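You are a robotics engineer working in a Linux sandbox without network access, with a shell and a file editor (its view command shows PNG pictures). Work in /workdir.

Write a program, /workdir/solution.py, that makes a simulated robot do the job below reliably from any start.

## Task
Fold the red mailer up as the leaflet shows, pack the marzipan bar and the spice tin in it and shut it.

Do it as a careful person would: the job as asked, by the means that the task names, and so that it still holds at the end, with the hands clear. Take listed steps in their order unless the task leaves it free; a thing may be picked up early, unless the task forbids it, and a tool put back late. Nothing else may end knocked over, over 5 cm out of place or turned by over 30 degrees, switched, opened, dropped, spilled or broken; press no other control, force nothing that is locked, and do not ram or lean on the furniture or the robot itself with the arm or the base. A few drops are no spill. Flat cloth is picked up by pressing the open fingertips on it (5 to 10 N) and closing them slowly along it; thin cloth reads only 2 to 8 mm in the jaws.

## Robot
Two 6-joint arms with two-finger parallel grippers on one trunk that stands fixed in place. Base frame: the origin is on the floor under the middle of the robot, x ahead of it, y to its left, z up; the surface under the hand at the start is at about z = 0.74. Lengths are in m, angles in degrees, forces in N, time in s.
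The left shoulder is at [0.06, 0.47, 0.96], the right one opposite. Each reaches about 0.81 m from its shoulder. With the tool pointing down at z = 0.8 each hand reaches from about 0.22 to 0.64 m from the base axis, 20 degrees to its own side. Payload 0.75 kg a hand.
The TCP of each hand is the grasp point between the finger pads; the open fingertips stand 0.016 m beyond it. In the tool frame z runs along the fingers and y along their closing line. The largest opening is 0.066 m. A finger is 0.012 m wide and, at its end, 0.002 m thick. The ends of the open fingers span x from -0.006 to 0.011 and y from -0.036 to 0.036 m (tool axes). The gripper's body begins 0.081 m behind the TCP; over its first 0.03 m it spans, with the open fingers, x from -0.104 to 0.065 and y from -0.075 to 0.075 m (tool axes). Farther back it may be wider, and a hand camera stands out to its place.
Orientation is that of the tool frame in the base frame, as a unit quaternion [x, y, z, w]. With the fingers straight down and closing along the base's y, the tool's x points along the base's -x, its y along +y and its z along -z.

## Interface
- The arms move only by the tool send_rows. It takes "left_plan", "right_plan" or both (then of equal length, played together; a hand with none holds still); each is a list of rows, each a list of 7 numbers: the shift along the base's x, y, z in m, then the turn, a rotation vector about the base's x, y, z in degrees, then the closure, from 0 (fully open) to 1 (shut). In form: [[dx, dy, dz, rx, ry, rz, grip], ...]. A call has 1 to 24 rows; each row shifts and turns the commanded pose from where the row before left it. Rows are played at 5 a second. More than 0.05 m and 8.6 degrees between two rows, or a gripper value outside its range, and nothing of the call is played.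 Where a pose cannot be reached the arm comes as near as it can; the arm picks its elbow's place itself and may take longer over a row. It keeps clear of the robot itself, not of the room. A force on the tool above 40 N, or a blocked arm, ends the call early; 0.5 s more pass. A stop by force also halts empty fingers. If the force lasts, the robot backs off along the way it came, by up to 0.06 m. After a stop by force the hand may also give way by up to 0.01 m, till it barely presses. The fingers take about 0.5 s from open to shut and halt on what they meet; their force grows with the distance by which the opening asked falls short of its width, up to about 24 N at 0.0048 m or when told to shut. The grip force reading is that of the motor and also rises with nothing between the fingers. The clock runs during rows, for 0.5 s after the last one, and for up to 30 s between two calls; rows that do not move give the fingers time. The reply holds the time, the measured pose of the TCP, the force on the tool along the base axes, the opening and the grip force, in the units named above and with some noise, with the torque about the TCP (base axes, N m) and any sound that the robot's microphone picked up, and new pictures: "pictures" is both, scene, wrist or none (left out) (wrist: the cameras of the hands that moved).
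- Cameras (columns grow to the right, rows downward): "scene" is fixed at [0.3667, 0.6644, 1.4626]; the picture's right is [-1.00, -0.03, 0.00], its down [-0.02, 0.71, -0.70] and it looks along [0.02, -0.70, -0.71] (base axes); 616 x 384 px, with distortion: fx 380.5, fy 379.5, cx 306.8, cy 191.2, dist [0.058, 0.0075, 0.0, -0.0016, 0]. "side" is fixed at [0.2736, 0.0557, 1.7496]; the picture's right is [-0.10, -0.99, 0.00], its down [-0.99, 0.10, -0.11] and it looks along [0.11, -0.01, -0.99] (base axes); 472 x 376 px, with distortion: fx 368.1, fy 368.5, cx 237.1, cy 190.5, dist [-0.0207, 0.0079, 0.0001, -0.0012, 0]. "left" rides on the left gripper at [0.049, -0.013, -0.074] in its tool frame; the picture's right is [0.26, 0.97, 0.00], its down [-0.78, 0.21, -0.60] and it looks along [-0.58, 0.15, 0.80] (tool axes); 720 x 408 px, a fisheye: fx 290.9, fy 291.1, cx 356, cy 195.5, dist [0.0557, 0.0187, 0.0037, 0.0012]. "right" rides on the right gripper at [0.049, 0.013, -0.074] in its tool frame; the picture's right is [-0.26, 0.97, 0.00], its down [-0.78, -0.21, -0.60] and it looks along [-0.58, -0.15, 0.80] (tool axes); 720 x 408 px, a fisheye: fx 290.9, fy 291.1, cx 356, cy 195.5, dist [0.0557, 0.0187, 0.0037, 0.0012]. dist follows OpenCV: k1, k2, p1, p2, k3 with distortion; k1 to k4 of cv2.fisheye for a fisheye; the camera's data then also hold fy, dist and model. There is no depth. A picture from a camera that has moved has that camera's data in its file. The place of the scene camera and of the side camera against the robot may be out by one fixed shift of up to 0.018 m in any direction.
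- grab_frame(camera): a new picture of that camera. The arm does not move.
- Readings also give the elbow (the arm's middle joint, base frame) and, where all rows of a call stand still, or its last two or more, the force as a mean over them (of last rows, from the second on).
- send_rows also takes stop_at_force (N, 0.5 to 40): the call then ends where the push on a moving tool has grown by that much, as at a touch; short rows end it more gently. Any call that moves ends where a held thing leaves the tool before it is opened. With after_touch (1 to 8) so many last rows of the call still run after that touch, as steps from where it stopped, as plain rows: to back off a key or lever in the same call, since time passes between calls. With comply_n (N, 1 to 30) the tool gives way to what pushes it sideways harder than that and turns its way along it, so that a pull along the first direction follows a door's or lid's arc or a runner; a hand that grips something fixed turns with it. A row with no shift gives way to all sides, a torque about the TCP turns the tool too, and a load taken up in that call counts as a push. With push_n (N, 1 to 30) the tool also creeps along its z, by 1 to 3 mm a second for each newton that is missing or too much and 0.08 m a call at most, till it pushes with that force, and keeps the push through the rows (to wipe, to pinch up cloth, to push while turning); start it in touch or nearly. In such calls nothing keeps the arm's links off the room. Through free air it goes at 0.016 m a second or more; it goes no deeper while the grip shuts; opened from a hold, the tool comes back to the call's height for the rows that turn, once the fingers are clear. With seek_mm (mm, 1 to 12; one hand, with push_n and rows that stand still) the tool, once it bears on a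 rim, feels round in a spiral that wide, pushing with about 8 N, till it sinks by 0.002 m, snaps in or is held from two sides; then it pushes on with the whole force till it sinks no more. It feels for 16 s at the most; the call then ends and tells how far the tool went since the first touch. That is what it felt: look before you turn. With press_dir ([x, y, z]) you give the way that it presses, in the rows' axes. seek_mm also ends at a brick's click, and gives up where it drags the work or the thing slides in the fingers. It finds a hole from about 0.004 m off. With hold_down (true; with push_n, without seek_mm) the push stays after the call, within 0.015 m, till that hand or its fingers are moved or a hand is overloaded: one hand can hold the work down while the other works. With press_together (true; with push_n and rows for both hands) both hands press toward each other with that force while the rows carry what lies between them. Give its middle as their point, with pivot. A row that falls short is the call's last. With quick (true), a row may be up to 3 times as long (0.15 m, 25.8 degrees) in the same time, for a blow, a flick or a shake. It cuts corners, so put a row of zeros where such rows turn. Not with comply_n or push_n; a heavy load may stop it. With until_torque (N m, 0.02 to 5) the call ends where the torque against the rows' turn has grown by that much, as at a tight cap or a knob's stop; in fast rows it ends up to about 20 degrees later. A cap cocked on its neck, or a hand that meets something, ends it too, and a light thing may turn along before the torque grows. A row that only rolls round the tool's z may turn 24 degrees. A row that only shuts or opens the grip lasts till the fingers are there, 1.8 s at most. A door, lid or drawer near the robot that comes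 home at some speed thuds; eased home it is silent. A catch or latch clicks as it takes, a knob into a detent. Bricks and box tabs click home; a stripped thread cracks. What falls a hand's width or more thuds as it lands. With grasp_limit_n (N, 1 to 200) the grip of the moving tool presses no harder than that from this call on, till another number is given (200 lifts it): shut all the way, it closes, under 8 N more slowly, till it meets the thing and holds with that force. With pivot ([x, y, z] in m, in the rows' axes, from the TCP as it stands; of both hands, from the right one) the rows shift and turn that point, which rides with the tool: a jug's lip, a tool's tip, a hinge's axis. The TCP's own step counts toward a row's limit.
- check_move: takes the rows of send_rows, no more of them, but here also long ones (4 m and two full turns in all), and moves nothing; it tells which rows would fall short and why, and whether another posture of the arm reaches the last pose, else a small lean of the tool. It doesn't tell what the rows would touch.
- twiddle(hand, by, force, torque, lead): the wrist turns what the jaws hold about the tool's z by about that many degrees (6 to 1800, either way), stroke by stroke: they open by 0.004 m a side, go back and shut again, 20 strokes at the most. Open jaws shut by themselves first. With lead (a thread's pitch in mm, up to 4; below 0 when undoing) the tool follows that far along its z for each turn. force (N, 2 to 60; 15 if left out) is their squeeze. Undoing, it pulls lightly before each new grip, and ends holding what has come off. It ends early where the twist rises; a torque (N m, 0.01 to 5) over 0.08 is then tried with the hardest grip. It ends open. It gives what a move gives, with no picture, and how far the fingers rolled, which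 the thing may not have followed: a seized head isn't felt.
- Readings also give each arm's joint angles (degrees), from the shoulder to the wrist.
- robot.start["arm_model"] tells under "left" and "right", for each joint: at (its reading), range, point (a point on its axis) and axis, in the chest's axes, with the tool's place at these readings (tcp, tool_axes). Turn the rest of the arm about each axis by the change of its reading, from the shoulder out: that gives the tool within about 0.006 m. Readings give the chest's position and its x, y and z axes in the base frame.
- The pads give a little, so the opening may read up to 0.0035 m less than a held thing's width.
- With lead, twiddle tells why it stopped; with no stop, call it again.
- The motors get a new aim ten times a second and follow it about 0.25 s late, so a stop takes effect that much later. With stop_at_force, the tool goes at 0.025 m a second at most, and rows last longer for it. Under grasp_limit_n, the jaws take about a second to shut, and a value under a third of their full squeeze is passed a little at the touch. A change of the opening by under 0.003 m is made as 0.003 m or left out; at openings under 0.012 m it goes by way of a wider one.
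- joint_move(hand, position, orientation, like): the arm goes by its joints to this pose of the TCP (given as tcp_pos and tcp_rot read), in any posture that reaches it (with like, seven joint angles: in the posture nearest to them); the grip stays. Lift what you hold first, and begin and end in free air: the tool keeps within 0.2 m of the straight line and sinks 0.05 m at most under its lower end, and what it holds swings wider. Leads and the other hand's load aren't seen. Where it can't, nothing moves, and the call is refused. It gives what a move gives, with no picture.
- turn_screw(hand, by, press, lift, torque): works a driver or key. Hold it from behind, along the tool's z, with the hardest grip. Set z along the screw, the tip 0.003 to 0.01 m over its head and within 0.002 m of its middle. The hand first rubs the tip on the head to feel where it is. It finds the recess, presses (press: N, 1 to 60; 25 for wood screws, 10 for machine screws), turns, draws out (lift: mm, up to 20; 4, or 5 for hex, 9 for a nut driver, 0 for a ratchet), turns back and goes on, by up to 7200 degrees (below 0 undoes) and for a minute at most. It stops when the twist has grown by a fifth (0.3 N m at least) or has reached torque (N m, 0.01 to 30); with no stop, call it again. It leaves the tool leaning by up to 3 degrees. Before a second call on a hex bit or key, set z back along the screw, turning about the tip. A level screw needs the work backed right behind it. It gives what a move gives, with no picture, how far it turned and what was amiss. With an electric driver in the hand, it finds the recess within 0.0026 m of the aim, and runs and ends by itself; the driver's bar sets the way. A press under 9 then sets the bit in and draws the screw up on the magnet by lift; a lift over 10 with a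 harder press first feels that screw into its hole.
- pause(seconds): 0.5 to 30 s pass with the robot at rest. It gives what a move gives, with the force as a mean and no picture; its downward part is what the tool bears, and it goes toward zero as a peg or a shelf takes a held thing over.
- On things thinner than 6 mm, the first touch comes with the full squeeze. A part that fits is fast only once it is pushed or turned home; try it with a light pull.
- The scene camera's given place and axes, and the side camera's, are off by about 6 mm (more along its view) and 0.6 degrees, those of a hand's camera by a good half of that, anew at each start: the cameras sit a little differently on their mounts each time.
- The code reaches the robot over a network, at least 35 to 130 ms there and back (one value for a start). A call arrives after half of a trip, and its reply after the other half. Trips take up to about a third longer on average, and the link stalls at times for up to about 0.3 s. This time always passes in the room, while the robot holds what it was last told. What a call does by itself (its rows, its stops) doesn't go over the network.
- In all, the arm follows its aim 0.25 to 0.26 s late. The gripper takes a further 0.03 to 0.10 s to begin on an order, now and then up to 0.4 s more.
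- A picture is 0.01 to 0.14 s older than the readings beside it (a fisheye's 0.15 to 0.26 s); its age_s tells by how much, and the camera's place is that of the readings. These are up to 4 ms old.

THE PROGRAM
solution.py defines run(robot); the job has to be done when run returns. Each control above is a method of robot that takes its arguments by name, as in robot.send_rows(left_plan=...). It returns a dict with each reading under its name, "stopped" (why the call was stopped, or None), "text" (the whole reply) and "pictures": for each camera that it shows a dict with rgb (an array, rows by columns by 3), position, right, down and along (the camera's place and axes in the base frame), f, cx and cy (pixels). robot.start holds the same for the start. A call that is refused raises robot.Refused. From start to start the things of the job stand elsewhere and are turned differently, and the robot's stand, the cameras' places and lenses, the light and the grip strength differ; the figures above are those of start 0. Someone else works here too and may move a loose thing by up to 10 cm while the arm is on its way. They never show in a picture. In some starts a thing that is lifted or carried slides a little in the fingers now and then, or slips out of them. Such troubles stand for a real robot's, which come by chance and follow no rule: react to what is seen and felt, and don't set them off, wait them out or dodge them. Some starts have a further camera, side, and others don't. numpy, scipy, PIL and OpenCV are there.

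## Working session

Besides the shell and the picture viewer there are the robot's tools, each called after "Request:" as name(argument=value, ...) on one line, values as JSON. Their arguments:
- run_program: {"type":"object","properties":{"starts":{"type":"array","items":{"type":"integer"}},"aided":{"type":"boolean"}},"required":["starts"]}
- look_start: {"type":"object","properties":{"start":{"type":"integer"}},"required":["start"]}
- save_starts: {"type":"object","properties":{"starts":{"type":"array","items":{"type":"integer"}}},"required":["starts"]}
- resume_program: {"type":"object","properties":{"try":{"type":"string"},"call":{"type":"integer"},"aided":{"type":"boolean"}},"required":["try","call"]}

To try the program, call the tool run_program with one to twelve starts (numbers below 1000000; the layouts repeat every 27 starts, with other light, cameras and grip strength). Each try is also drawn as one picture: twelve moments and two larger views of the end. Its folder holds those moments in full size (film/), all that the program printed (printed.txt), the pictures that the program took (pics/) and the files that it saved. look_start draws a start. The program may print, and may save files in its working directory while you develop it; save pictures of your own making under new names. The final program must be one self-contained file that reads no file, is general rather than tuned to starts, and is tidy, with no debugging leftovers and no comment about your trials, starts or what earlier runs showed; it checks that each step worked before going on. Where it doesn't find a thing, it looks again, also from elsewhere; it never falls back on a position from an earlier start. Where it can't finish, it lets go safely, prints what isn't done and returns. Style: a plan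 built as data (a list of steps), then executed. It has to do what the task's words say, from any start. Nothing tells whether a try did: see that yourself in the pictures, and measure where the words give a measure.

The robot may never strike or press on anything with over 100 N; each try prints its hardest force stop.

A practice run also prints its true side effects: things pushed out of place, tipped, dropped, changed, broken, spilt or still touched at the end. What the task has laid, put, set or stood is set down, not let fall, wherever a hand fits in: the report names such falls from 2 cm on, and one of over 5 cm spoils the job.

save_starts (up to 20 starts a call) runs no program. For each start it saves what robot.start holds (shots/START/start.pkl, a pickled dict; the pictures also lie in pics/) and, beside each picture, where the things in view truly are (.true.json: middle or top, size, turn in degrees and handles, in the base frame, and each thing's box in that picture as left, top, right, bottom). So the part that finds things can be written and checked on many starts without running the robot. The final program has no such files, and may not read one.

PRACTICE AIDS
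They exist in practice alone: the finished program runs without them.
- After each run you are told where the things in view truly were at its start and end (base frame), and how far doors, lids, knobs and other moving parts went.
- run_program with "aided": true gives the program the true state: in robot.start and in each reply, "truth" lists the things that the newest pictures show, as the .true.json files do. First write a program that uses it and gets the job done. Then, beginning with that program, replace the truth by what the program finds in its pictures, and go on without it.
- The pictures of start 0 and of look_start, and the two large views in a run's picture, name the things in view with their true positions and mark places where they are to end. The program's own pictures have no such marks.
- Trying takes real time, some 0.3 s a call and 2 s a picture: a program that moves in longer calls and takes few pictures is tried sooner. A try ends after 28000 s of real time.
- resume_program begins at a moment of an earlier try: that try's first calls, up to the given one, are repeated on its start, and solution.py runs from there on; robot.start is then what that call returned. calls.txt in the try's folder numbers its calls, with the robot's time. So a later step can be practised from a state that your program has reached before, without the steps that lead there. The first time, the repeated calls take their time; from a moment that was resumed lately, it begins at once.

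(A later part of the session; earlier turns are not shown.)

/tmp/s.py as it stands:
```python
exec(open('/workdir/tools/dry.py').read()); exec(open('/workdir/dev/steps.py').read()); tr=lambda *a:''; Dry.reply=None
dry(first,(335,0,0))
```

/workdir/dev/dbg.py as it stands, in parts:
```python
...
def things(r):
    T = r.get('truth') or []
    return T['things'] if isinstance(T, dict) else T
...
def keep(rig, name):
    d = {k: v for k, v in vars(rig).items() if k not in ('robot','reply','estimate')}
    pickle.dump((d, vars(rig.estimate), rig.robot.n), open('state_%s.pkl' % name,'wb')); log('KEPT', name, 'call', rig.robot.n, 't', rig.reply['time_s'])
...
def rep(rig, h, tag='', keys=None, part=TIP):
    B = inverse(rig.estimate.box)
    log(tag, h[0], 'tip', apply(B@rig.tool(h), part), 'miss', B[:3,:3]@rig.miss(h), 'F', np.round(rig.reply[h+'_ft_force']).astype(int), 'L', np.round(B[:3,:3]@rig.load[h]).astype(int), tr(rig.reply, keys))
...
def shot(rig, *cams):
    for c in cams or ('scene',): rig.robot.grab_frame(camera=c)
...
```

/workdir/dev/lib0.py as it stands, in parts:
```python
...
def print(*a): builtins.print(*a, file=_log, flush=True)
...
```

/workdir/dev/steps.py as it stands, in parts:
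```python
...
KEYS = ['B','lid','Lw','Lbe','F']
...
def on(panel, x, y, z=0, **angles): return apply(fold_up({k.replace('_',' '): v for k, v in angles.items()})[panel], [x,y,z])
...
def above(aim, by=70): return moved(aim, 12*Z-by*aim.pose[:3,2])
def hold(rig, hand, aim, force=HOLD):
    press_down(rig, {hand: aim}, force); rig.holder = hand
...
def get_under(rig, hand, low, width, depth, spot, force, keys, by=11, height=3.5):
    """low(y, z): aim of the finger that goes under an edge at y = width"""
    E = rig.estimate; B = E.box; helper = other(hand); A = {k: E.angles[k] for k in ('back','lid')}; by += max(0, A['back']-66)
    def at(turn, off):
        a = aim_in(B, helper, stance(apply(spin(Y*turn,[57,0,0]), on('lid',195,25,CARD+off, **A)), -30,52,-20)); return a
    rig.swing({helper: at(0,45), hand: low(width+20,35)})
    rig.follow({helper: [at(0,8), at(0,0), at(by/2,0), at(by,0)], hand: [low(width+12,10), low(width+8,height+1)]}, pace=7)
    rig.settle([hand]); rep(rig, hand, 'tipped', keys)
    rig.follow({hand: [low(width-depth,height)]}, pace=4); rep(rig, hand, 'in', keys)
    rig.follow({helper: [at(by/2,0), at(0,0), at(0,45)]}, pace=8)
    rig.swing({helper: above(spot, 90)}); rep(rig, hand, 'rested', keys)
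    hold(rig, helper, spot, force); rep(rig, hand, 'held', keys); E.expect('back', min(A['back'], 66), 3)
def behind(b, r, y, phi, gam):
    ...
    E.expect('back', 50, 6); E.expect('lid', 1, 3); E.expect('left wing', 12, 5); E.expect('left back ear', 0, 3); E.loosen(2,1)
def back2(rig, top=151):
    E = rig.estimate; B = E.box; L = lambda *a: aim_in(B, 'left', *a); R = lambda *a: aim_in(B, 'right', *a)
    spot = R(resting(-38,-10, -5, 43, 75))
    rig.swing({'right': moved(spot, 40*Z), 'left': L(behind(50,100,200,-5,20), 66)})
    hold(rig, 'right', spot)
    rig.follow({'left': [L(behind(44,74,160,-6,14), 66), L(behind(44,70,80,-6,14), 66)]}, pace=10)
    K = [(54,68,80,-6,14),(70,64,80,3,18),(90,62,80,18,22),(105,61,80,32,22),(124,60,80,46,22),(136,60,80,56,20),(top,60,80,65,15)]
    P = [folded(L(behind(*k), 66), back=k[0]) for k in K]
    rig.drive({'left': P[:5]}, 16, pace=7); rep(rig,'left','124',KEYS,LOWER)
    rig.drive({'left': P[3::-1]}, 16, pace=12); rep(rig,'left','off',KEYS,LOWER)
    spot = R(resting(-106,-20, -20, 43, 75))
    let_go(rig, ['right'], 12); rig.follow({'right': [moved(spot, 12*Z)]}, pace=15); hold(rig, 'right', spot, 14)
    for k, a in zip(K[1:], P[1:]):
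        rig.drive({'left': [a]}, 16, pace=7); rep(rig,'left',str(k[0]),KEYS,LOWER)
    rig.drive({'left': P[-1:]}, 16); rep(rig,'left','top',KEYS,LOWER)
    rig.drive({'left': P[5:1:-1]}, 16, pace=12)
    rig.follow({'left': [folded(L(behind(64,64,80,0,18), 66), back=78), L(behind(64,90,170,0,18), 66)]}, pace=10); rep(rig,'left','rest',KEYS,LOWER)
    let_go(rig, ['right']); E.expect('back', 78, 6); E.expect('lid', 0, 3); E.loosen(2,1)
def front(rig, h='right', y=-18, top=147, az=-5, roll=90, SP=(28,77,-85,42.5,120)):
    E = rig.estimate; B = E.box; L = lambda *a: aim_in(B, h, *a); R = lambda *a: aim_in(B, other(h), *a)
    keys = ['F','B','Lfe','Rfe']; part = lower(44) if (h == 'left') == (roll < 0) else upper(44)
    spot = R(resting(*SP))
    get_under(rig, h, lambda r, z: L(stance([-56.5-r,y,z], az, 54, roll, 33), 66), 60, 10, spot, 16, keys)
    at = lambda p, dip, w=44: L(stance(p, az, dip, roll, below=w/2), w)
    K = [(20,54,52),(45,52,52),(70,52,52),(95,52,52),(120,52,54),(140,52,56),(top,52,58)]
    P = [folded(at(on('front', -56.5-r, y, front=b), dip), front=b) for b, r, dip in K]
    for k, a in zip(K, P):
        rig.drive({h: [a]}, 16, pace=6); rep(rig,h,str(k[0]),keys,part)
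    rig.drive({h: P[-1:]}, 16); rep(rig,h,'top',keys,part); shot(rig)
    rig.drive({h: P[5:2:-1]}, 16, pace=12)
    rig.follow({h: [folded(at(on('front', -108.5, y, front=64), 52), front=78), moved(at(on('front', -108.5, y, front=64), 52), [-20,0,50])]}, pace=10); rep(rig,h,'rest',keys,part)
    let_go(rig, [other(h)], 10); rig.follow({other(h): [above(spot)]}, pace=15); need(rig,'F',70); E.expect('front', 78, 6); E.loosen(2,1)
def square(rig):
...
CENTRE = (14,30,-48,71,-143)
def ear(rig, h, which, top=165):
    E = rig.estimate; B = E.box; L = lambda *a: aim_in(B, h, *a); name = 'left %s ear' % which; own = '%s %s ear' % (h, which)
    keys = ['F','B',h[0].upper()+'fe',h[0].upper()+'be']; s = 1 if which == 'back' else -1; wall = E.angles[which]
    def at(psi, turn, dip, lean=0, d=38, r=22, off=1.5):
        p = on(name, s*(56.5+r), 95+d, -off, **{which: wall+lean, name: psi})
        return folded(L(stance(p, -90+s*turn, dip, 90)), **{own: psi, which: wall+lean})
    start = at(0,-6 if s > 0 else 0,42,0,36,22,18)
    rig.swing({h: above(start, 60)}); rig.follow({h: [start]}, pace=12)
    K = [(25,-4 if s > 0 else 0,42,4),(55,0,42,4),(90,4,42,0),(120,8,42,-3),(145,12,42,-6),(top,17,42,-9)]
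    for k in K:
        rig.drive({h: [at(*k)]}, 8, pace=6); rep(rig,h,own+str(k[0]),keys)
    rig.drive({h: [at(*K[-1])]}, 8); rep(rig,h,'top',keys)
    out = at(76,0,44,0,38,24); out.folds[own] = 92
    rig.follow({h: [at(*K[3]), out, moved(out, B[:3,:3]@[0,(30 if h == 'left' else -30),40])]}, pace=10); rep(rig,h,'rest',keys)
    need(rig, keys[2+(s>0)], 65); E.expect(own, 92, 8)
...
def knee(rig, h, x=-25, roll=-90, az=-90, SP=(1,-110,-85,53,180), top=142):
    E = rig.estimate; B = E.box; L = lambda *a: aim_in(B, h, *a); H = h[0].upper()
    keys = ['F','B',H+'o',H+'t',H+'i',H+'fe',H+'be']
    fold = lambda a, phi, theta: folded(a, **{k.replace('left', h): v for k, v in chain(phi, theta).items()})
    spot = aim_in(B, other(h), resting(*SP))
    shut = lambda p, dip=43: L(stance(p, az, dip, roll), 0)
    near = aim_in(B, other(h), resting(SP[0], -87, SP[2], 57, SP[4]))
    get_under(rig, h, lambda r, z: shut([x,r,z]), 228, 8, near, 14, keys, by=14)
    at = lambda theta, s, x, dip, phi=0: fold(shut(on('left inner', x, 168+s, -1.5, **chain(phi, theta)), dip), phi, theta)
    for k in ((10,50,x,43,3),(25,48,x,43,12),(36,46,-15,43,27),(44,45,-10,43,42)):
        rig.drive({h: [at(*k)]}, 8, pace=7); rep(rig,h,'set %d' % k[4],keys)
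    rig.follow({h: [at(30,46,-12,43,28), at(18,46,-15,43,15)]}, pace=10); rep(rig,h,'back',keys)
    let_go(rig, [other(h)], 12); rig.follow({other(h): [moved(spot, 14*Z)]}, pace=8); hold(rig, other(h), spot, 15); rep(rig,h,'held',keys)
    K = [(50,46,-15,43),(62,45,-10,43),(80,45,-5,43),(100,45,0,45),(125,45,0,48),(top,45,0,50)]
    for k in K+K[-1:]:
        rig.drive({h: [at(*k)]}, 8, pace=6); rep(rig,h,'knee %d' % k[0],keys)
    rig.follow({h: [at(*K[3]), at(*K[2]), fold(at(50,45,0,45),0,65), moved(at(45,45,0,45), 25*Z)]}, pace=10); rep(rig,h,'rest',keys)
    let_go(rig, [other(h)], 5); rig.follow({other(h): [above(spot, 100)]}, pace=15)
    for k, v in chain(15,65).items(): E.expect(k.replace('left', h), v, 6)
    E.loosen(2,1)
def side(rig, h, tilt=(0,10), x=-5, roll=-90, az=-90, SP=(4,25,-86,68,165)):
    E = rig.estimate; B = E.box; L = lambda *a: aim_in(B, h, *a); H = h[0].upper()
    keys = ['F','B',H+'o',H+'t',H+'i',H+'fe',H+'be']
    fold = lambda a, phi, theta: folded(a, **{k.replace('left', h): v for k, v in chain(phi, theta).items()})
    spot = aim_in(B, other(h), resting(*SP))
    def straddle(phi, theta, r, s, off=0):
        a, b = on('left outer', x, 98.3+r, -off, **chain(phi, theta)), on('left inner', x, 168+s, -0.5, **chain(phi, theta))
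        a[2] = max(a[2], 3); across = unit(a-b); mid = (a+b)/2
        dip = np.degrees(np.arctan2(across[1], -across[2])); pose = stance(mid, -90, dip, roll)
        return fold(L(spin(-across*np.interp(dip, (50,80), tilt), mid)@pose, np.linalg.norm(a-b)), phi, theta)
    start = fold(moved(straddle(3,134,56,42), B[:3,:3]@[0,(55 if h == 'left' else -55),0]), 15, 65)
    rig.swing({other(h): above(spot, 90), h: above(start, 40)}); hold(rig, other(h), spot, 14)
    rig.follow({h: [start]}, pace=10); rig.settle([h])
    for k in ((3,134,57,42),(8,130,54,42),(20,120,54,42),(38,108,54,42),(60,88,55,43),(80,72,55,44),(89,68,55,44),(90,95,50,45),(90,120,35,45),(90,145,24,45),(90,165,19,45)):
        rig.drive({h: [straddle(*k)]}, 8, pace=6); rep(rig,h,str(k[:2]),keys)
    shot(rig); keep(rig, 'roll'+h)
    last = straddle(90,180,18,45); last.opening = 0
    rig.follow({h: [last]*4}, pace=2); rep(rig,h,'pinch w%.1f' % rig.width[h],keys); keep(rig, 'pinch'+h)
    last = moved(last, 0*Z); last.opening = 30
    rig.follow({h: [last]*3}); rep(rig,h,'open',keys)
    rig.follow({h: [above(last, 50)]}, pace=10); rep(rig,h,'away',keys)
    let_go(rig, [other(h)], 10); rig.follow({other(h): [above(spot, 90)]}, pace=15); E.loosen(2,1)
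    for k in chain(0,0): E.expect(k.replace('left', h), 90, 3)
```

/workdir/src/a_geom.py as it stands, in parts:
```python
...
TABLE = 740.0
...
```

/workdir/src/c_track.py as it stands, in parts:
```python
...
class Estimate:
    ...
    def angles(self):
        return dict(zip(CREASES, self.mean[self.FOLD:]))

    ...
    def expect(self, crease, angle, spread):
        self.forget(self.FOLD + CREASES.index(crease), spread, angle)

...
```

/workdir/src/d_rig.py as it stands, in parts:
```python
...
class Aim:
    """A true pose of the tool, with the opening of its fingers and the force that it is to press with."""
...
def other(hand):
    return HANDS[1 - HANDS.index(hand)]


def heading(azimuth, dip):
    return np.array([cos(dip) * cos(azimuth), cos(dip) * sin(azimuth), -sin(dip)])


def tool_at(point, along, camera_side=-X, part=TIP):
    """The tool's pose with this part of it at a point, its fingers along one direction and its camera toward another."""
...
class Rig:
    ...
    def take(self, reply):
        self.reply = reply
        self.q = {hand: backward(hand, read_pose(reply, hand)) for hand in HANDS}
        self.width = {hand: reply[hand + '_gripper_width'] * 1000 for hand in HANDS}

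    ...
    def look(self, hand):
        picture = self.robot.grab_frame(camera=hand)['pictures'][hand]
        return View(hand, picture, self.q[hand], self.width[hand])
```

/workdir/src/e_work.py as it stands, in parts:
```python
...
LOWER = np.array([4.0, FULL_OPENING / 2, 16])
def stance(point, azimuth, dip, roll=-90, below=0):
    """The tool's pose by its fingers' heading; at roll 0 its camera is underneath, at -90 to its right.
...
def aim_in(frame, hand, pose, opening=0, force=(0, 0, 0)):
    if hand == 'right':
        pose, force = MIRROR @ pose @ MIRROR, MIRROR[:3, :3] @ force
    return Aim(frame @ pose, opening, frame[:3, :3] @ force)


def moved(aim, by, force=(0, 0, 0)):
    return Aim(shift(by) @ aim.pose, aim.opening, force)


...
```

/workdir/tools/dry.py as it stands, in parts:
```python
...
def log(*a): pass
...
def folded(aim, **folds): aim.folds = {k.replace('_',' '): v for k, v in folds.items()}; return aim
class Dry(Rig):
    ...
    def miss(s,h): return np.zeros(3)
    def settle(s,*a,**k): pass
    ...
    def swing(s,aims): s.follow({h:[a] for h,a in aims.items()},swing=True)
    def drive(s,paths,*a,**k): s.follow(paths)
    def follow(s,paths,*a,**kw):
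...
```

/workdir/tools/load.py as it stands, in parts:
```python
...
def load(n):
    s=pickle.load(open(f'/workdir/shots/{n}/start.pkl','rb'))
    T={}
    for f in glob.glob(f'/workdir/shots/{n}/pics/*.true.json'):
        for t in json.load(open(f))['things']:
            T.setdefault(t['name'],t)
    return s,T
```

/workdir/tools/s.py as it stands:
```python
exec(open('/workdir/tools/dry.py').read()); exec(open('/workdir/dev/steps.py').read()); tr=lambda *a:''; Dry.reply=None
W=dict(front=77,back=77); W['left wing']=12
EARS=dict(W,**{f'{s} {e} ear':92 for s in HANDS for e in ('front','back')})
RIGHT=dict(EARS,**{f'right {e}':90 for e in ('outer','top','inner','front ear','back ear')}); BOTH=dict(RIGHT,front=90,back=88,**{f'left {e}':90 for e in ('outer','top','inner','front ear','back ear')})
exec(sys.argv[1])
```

View /workdir/out/a.png

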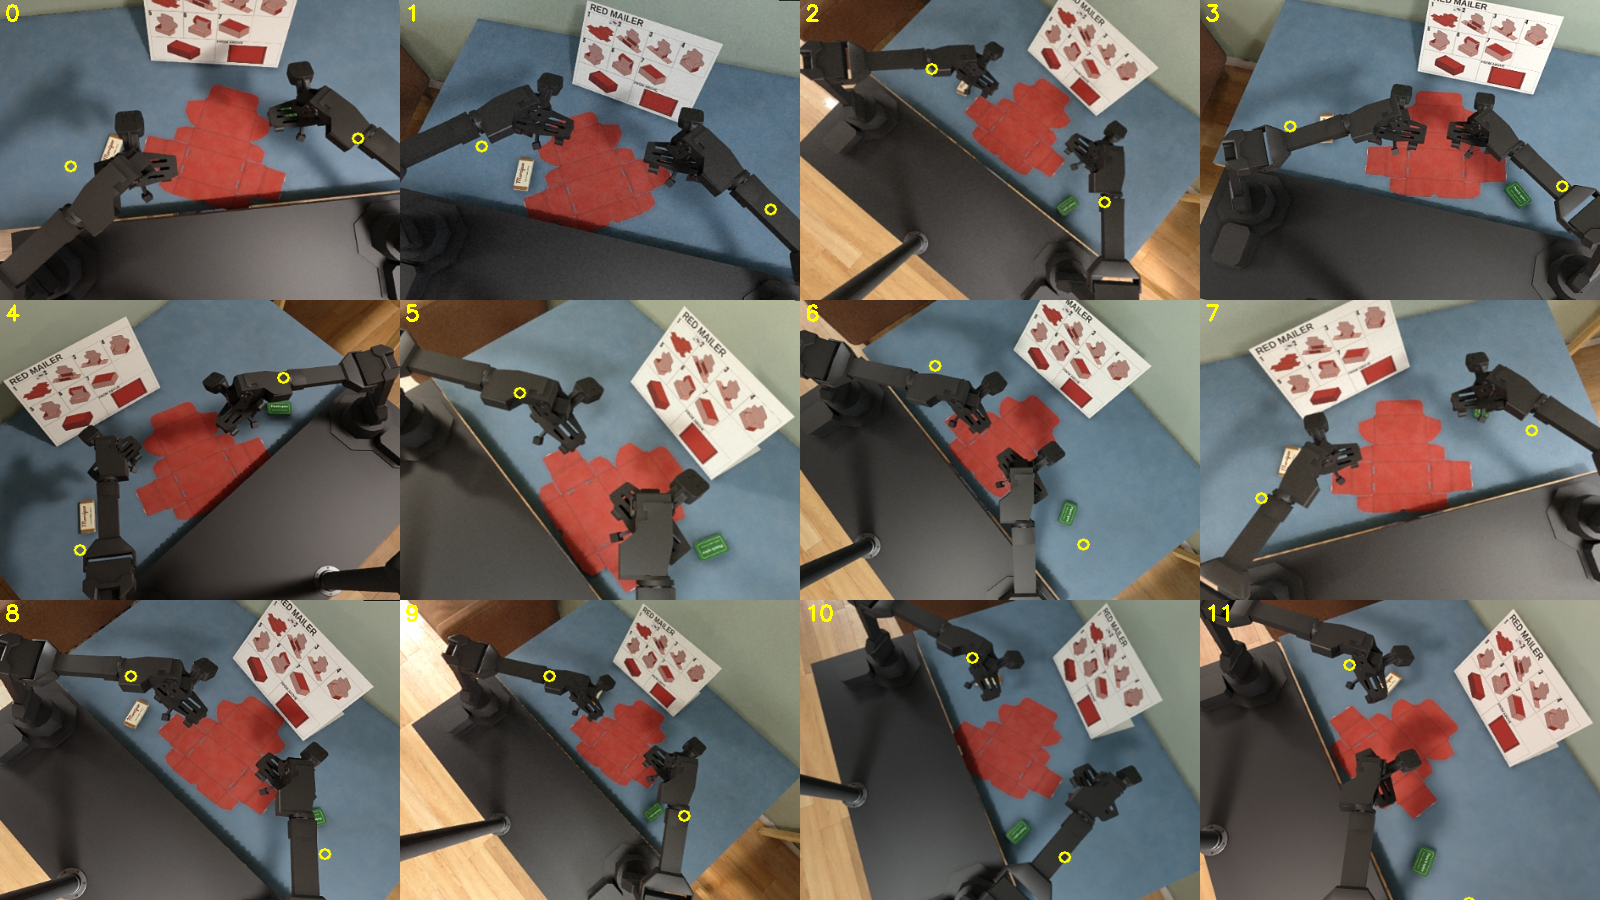

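```bash
cd /workdir && python3 tools/s.py "
im=np.full((500,1000,3),255,np.uint8)
def px(p): return np.c_[500-p[:,1],700-p[:,0]].astype(int)
def mark(r,col):
    for box,ang,at in r.moments:
        for h,a in at.items():
            for k,v in hand_parts(h,a.opening).items():
                P=apply(a.pose,v[0]); P=px(P[P[:,2]<768])
                for u in P: cv2.circle(im,tuple(u.tolist()),2,col,-1)
def run(f,box,A,col,**k):
    r=Dry(box,A,True)
    try: f(r,**k)
    except Exception as e: print(f.__name__,repr(e))
    mark(r,col)
import builtins
run(back1,(335,0,0),{},(255,0,0)); run(back2,(470,0,15),{'back':50},(0,160,0)); run(front,(470,0,15),{'back':78},(0,0,0)); run(ears,(415,0,0),W,(0,200,200))
A=dict(EARS,front=80,back=70)
for h in HANDS: run(knee,(415,0,0),A,(0,0,255),h=h); run(side,(415,0,0),A,(255,0,255),h=h)
for x in range(200,701,100): cv2.line(im,(0,700-x),(999,700-x),(150,150,150)); cv2.putText(im,str(x),(0,698-x),0,0.4,(0,0,0))
for y in range(-400,401,100): cv2.line(im,(500-y,0),(500-y,499),(150,150,150)); cv2.putText(im,str(y),(502-y,12),0,0.4,(0,0,0))
for box in (shift([335,0,0]),shift([470,0,0])@spin(Z*15)):
  for n,p in PANELS.items(): cv2.polylines(im,[px(apply(box,np.c_[p.corners,0*p.corners[:,0]]))],True,(120,120,255))
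cv2.imwrite('out/a.png',im)
for s in range(27):
    st,T=load(s); print(s,[(np.round(np.array(T[n]['centre'][:2])*1000).astype(int).tolist(),round(T[n]['yaw'])) for n in ('marzipan bar','spice tin','red mailer') if n in T])
print(T['marzipan bar'],T['spice tin'])
"
```

```text
0 [([408, 322], -23), ([473, -269], -147), ([317, 10], -112)]
1 [([321, 303], 7), ([476, -290], -137), ([327, 60], -57)]
2 [([412, 305], 13), ([264, -357], 166), ([359, -1], -89)]
3 [([394, 363], 15), ([302, -307], -133), ([352, -29], -80)]
4 [([450, 382], -37), ([297, -356], -135), ([294, 8], -108)]
5 [([429, 366], -18), ([493, -297], 163), ([318, -26], -97)]
6 [([344, 320], -40), ([406, -344], -148), ([335, 11], -84)]
7 [([474, 358], -26), ([499, -320], 155), ([325, 12], -103)]
8 [([297, 315], 19), ([440, -371], 150), ([368, -14], -86)]
9 [([481, 229], 23), ([288, -376], 177), ([357, -50], -81)]
10 [([398, 317], -20), ([261, -329], -158), ([327, -44], -55)]
11 [([473, 313], 29), ([312, -311], -137), ([333, 57], -76)]
12 [([436, 365], -14), ([416, -275], -154), ([358, 29], -126)]
13 [([452, 330], -2), ([315, -372], -132), ([301, -14], -105)]
14 [([318, 303], 18), ([349, -389], -175), ([346, 20], -58)]
15 [([407, 351], -23), ([480, -256], -130), ([325, -26], -73)]
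16 [([499, 222], -10), ([425, -377], -168), ([300, -29], -92)]
17 [([302, 323], -22), ([471, -230], -178), ([338, 22], -118)]
18 [([460, 365], 30), ([329, -312], -165), ([303, 17], -110)]
19 [([379, 379], -18), ([380, -367], -171), ([322, 50], -81)]
20 [([400, 388], -38), ([433, -270], -153), ([353, 16], -94)]
21 [([519, 273], 11), ([440, -331], 166), ([318, 35], -93)]
22 [([338, 316], -46), ([447, -291], -159), ([340, 1], -57)]
23 [([450, 364], 29), ([486, -340], 171), ([310, -29], -80)]
24 [([441, 357], 18), ([348, -334], -141), ([298, -27], -99)]
25 [([491, 295], -37), ([363, -292], -152), ([363, 3], -63)]
26 [([284, 278], 22), ([494, -297], 164), ([323, 55], -115)]
{'name': 'marzipan bar', 'centre': [0.284, 0.278, 0.749], 'size': [0.11, 0.045, 0.018], 'yaw': 22.0, 'tilt': 0, 'foot_top_z': [0.74, 0.758], 'box': [153, 122, 180, 155]} {'name': 'spice tin', 'centre': [0.494, -0.297, 0.749], 'size': [0.086, 0.053, 0.018], 'yaw': 164.0, 'tilt': 0, 'foot_top_z': [0.74, 0.758], 'box': [325, 272, 362, 299]}
```

View /workdir/out/a.png

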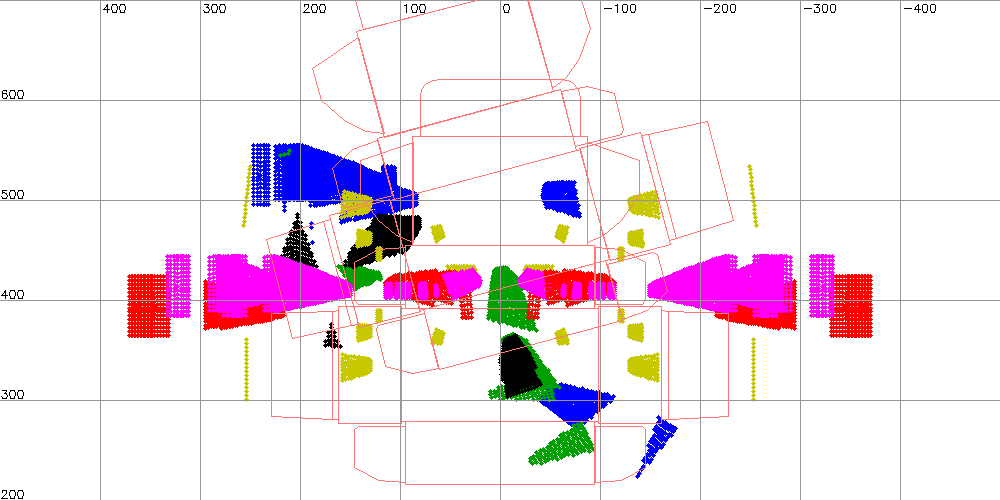

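```bash
cd /workdir
python3 - <<'P'
import json,glob
for t in json.load(open('/workdir/shots/5/pics/000_side.true.json'))['things']:
    if 'inside' in t['name'] or t['name'] in('red mailer',): print(t)
print({k:v for k,v in json.load(open('/workdir/shots/5/pics/000_side.true.json')).items() if k!='things'})
P
python3 - <<'P'
s=open('/workdir/dev/steps.py').read()
s=s.replace("""    rig.drive({'left': P[-1:]}, 16); rep(rig,'left','top',KEYS,LOWER)
    rig.drive({'left': P[5:1:-1]}, 16, pace=12)""","""    crease(rig, 'left', P[-1], B[:3,:3]@[-0.4,0,-0.9], KEYS)
    rig.follow({'left': P[4:1:-1]}, pace=12)""")
s=s.replace("def back2(rig, top=151):","""def crease(rig, h, aim, way, keys, force=10, wait=12):
    for f in (force*0.6, force):
        rig.follow({h: [moved(aim, 0*Z, f*way)]*2}); rep(rig,h,'crease',keys)
    rig.take(rig.robot.pause(seconds=wait)); rep(rig,h,'held',keys)
def back2(rig, top=143):""")
s=s.replace("(124,60,80,46,22),(136,60,80,56,20),(top,60,80,65,15)]","(124,58,78,48,22),(135,56,76,60,20),(top,55,76,66,15)]")
s=s.replace("""    for k, a in zip(K[1:], P[1:]):
        rig.drive({'left': [a]}, 16, pace=7); rep(rig,'left',str(k[0]),KEYS,LOWER)""","""    rig.drive({'left': P[1:]}, 8, pace=8); rep(rig,'left','top',KEYS,LOWER)""")
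s=s.replace("top=147, az=-5","top=144, az=-5")
s=s.replace("""    for k, a in zip(K, P):
        rig.drive({h: [a]}, 16, pace=6); rep(rig,h,str(k[0]),keys,part)
    rig.drive({h: P[-1:]}, 16); rep(rig,h,'top',keys,part); shot(rig)
    rig.drive({h: P[5:2:-1]}, 16, pace=12)""","""    rig.drive({h: P}, 8, pace=7); rep(rig,h,'top',keys,part)
    crease(rig, h, P[-1], B[:3,:3]@[0.45,0,-0.9], keys, 11)
    rig.follow({h: P[5:2:-1]}, pace=12)""")
s=s.replace("E.expect('back', 78, 6)","E.expect('back', 86, 6)").replace("E.expect('front', 78, 6)","E.expect('front', 86, 6)")
s=s.replace("by += max(0, A['back']-66)","by += max(0, A['back']-73)").replace("min(A['back'], 66)","min(A['back'], 73)")
s=s.replace("""    for k in K:
        rig.drive({h: [at(*k)]}, 8, pace=6); rep(rig,h,own+str(k[0]),keys)
    rig.drive({h: [at(*K[-1])]}, 8); rep(rig,h,'top',keys)""","""    rig.drive({h: [at(*k) for k in K+K[-1:]]}, 8, pace=7); rep(rig,h,'top',keys)
    rig.take(rig.robot.pause(seconds=6))""")
s=s.replace("def ear(rig, h, which, top=165)","def ear(rig, h, which, top=156)").replace("(145,12,42,-6),(top,17,42,-9)]","(140,11,42,-6),(top,15,42,-9)]")
s=s.replace("for k in ((10,50,x,43,3),(25,48,x,43,12),(36,46,-15,43,27),(44,45,-10,43,42)):","for k in ((10,50,x,43,3),(25,48,x,43,12),(45,46,-15,43,24),(55,45,-10,43,48)):")
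s+='''
def park(rig, h, name):
    t = [t for t in things(rig.reply) if t['name'] == name][0]; s = 1 if h == 'left' else -1
    yaw = (t['yaw']+90) % 180-90
    at = lambda p, yaw, z, w: Aim(tool_at([*p[:2], TABLE+z], -Z, -heading(yaw, 0)), w)
    p = np.array(t['centre'])*1000; goal = [300, s*375]
    rig.swing({h: at(p, yaw, 60, 66)}); rig.follow({h: [at(p, yaw, 25, 66)]}, pace=12); rig.settle([h])
    rig.follow({h: [at(p, yaw, 5, 66)]}); rig.follow({h: [at(p, yaw, 5, 0)]*2}, grasp_limit_n=5 if s > 0 else 12); log('grasp', rig.width[h], rig.reply[h+'_gripper_force'])
    rig.follow({h: [at(p, yaw, 17, 0), at(goal, -s*90, 17, 0), at(goal, -s*90, 5, 0)]}, pace=10); log('down', rig.miss(h), rig.width[h])
    rig.follow({h: [at(goal, -s*90, 5, 66)]*3+[at(goal, -s*90, 70, 66)]}, pace=12, grasp_limit_n=200)
    rig.look(h); log([t for t in things(rig.reply) if t['name'] == name])
def erect(rig, h):
    E = rig.estimate; B = E.box; L = lambda *a: aim_in(B, h, *a); keys = ['F','B','lid']
    wing = E.angles[h+' wing']
    at = lambda b: folded(L(stance(on('left wing', 190, 112, -1.5, back=b, left_wing=wing), -105, 25, -90)), back=max(b, 73))
    rig.swing({h: above(at(60), 50)}); rig.follow({h: [at(60), at(75), at(85), at(94)]}, pace=8); rep(rig,h,'back',keys)
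    rig.follow({h: [at(80), above(at(75), 70)]}, pace=8)
    at = lambda b: folded(L(stance(on('front', -108, 60, -1.5, front=b), -20, 48, -90)), front=max(b, 73))
    rig.swing({h: L(stance([-40,190,120], -60, 45, -90))})
    rig.swing({h: above(at(52), 50)}); rig.follow({h: [at(52), at(75), at(85), at(95)]}, pace=6); rep(rig,h,'front',keys)
    rig.follow({h: [at(75), above(at(70), 60)]}, pace=8); rep(rig,h,'erect',keys)
    E.expect('front', 86, 3); E.expect('back', 86, 3)
'''
s=s.replace("""    rig.swing({other(h): above(spot, 90), h: above(start, 40)}); hold(rig, other(h), spot, 14)
""","""    rig.swing({other(h): above(spot, 90), h: L(stance([0,230,130], -90, 45, -90))}); hold(rig, other(h), spot, 14)
    if h == 'right': erect(rig, h); keep(rig, 'erect')
    rig.swing({h: above(start, 70)})
""")
open('/workdir/dev/steps.py','w').write(s)
P
python3 tools/s.py "
Dry.take=lambda *a:0
class R: pause=lambda *a,**k:0
Dry.robot=R
A=dict(EARS,front=73,back=73)
dry(back2,(470,2,15),{'back':50,'left wing':14}); print()
dry(front,(470,2,15),{'back':86,'left wing':14}); print()
dry(ears,(415,2,2),dict(W,front=86,back=73)); print()
dry(knee,(415,2,2),A,h='right'); print()
dry(side,(415,2,2),A,h='right')
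"
```

```text
{'name': 'red mailer', 'centre': [0.318, -0.026, 0.741], 'size': [0.196, 0.113, 0.003], 'yaw': -97.0, 'tilt': 0, 'foot_top_z': [0.74, 0.743], 'box': [191, 220, 269, 315]}
{'name': 'red mailer inside', 'top': [0.322, -0.026, 0.743], 'size': [0.152, 0.086], 'yaw': -97.0}
{'time_s': 0.0}
l:fing/lid 0..0 11/54 19/54-29
l:fing/Lwi -0..-0 11/54 19/54-29
r:rail/tuck 4..4 35/143-39

l:fing/lid -1..-1 3-8
l:fing/tuck -1..-1 4-7
l:base/tuck -1..-1 4-7
l:rail/tuck -1..-1 4-7
l:base/lid -1..-1 5-6
hands:/ -1..3 9 23/140-29/140
l:base/Lbaea 4..4 11-35
r:fing/front -1..-1 19/45

r:fing/Rbaea -1..-1 10/0/73-12/55/77
r:fing/Rfrea -1..0 23/25/90 27/140/80-29/156/77
l:fing/Lbaea -1..-1 46/0/73-48/55/77
l:fing/Lfrea -1..0 59/25/90 63/140/80-65/156/77

l:fing/lid -1..-1 4-7
l:fing/tuck -1..-1 4-7
l:base/tuck -1..-1 5-6
r:fing/Rin -1..0 18/3/6/4-19/12/15/10 22/28/20/10-35/0/50/12
l:rail/front 1..5 28-45
l:fing/Rfrea -1..0 29-46

l:base/Lbaea 2..5 3-45
l:rail/lid -1..4 3-46
r:fing/Rwi -1..-1 11/75-14/80
l:rail/Lwi -1..0 12/85-46
l:eye/lid -1..-1 13/94
l:wris/lid 1..1 13/94
l:wris/tuck 0..0 13/94
r:rail/platform -11..8 18/73-20/85 22/75
r:fing/front -1..-0 19/75-20/85 22/75
r:fing/Rto -1..-0 27/8/117/13-28/20/107/13 37/90/90/90-40/90/90/90
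r:d405/lid -1..3 33/90/82/13-43
r:d405/tuck 0..3 33/90/82/13-34/90/107/13
r:d405/Rwi -1..-1 34/90/107/13-43
r:fing/Rou -1..0 36/90/102/62-40/90/90/90
r:fing/Rfrea -1..-1 37/90/90/90-40/90/90/90
r:fing/Rin -1..-1 37/90/90/90-40/90/90/90
```

```bash
cd /workdir && cat >> tools/dry.py <<'E'
Dry.take=lambda *a:0
class _R: pause=staticmethod(lambda *a,**k:0)
Dry.robot=_R
E
python3 - <<'P'
s=open('/workdir/dev/steps.py').read()
s=s.replace("def side(rig, h, tilt=(0,10), x=-5,","def side(rig, h, tilt=(0,24), x=0,").replace("np.interp(dip, (50,80), tilt)","np.interp(dip, (42,72), tilt)")
s=s.replace("on('front', -108, 60, -1.5, front=b), -20, 48, -90)","on('front', -108, 70, -1.5, front=b), -45, 50, -90)")
open('/workdir/dev/steps.py','w').write(s)
P
python3 tools/s.py "
A=dict(EARS,front=73,back=73)
sc=[]
for box,h in (((415,2,2),'right'),((405,-2,-2),'right')):
    r=Dry(box,A,True); side(r,h); sc+=[(r.moments[i],h) for i in (12,19,33,36)]
def f(p):
    return [(m[0],m[1],{h:m[2][h],other(h):aim_in(m[0],other(h),resting(*p))},other(h)) for (m,h) in sc]
for seed in range(3):
    b=best(f,[(-20,30),(0,65),(-95,-10),(50,80),(-200,180)],n=200,seed=seed); worst(f(b))
def g(p):
    return [(shift([412,0,740]),dict(EARS,front=a,back=73),{'left':aim_in(shift([412,0,740]),'left',resting(p[0],-110,*p[1:]))},'left') for a in (72,86)]
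for seed in range(3):
    b=best(g,[(-10,25),(-100,-60),(45,68),(-200,200)],ignore=('right outer','right front ear','right back ear'),n=200,seed=seed); worst(g(b),ignore=('right outer',))
"
```

```text
[1, 54, -56, 79, 89] -6.5 -1.3 (4, ('l', 'rail', 'lid'))
rail/lid -1@4; / 1@6; eye/Lwi 3@0; fing-/Lfrea 5@2; fing-/Lbaea 6@0; base-/Lfrea 7@4; eye/lid 10@4
[-4, 57, -47, 78, 9] -8.6 -1.4 (0, ('l', 'rail', 'left wing'))
rail/Lwi -1@0; rail/lid -1@0; d405/lid -1@0; d405/tuck -1@4; / 1@6; fing+/Lfrea 3@5; fing+/Lbaea 7@4
[-6, 15, -68, 70, 180] -5.9 -1.4 (0, ('l', 'rail', 'lid'))
rail/lid -1@0; rail/Lwi 1@0; / 3@2; base+/front 7@5; fing+/front 8@1; d405/Lfrea 10@0; d405/front 10@2
[-8, -83, 57, 1] 2.3 7.6 (0, ('left', 'joints', ''))
fing-/Rfrea -1@1; fing+/Rfrea -1@1; tip+/Rfrea 4@1; tip-/Rfrea 4@1; joints/ 8@0; base-/Rfrea 8@0; rail/front 8@1
[-10, -83, 59, -178] 1.9 6.5 (1, ('l', 'rail', 'front'))
fing+/Rfrea -1@1; fing-/Rfrea -1@1; tip-/Rfrea 2@1; tip+/Rfrea 2@1; rail/front 7@1; joints/ 8@0; base+/Rfrea 8@0
[-7, -89, 55, 86] 2.6 7.6 (0, ('left', 'joints', ''))
fing-/Rfrea -1@1; fing+/Rfrea -1@0; tip-/Rfrea 5@1; fing-/Rbaea 7@0; fing+/Rbaea 7@0; joints/ 8@0; base+/Rfrea 8@0
```

```bash
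cd /workdir && sed -i 's/\[at(60), at(75), at(85), at(94)\]/[at(60), at(75), at(85), at(91)]/' dev/steps.py && python3 tools/s.py "
A=dict(EARS,front=73,back=73)
sc=[]
for box,h in (((412,0,0),'right'),):
    r=Dry(box,A,True); side(r,h); sc+=[(r.moments[i],h) for i in (12,19,31,33,36)]
def f(p):
    return [(m[0],m[1],{h:m[2][h],other(h):aim_in(m[0],other(h),resting(*p))},other(h)) for (m,h) in sc]
for st in ((25,50,-10,62,90),(25,50,-10,62,-90),(15,55,-10,62,180),(5,45,-40,66,-120),(5,45,-40,66,60)):
    b=best(f,[(-20,40),(20,65),(-95,20),(50,80),(-200,200)],n=240,start=st); worst(f(b))
"
```

```text
[-5, 36, -50, 79, 200] -3.3 -1.3 (0, ('l', 'rail', 'lid'))
rail/lid -1@0; rail/Lwi 4@0; / 4@4; base+/front 10@1; fing+/front 10@1; fing-/Lfrea 10@0; joints/ 10@0
[2, 39, -29, 70, -129] -3.9 0.5 (3, ('hands', '', ''))
/ 0@3; rail/lid 5@0; fing-/Lfrea 7@0; base+/front 7@1; base-/Lfrea 7@0; joints/ 8@0; fing+/Lfrea 9@0
[9, 44, -50, 70, 93] -4.2 1.6 (0, ('l', 'rail', 'lid'))
rail/lid 2@0; / 2@3; fing-/Lfrea 5@1; base-/Lfrea 5@2; fing-/Lbaea 7@0; rail/front 9@2; rail/Lfrea 9@1
[1, 33, -41, 68, -141] -3.1 2.2 (3, ('hands', '', ''))
/ 2@3; rail/lid 4@0; base+/front 6@1; base-/Lfrea 7@2; fing-/Lfrea 8@0; rail/Lwi 8@0; base+/Lfrea 10@0
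[5, 36, -67, 69, 79] -3.7 0.3 (0, ('l', 'rail', 'lid'))
rail/lid 0@0; / 4@3; eye/Lwi 6@0; fing-/Lfrea 6@1; base-/Lfrea 7@1; fing-/Lbaea 7@0; eye/lid 8@0
```

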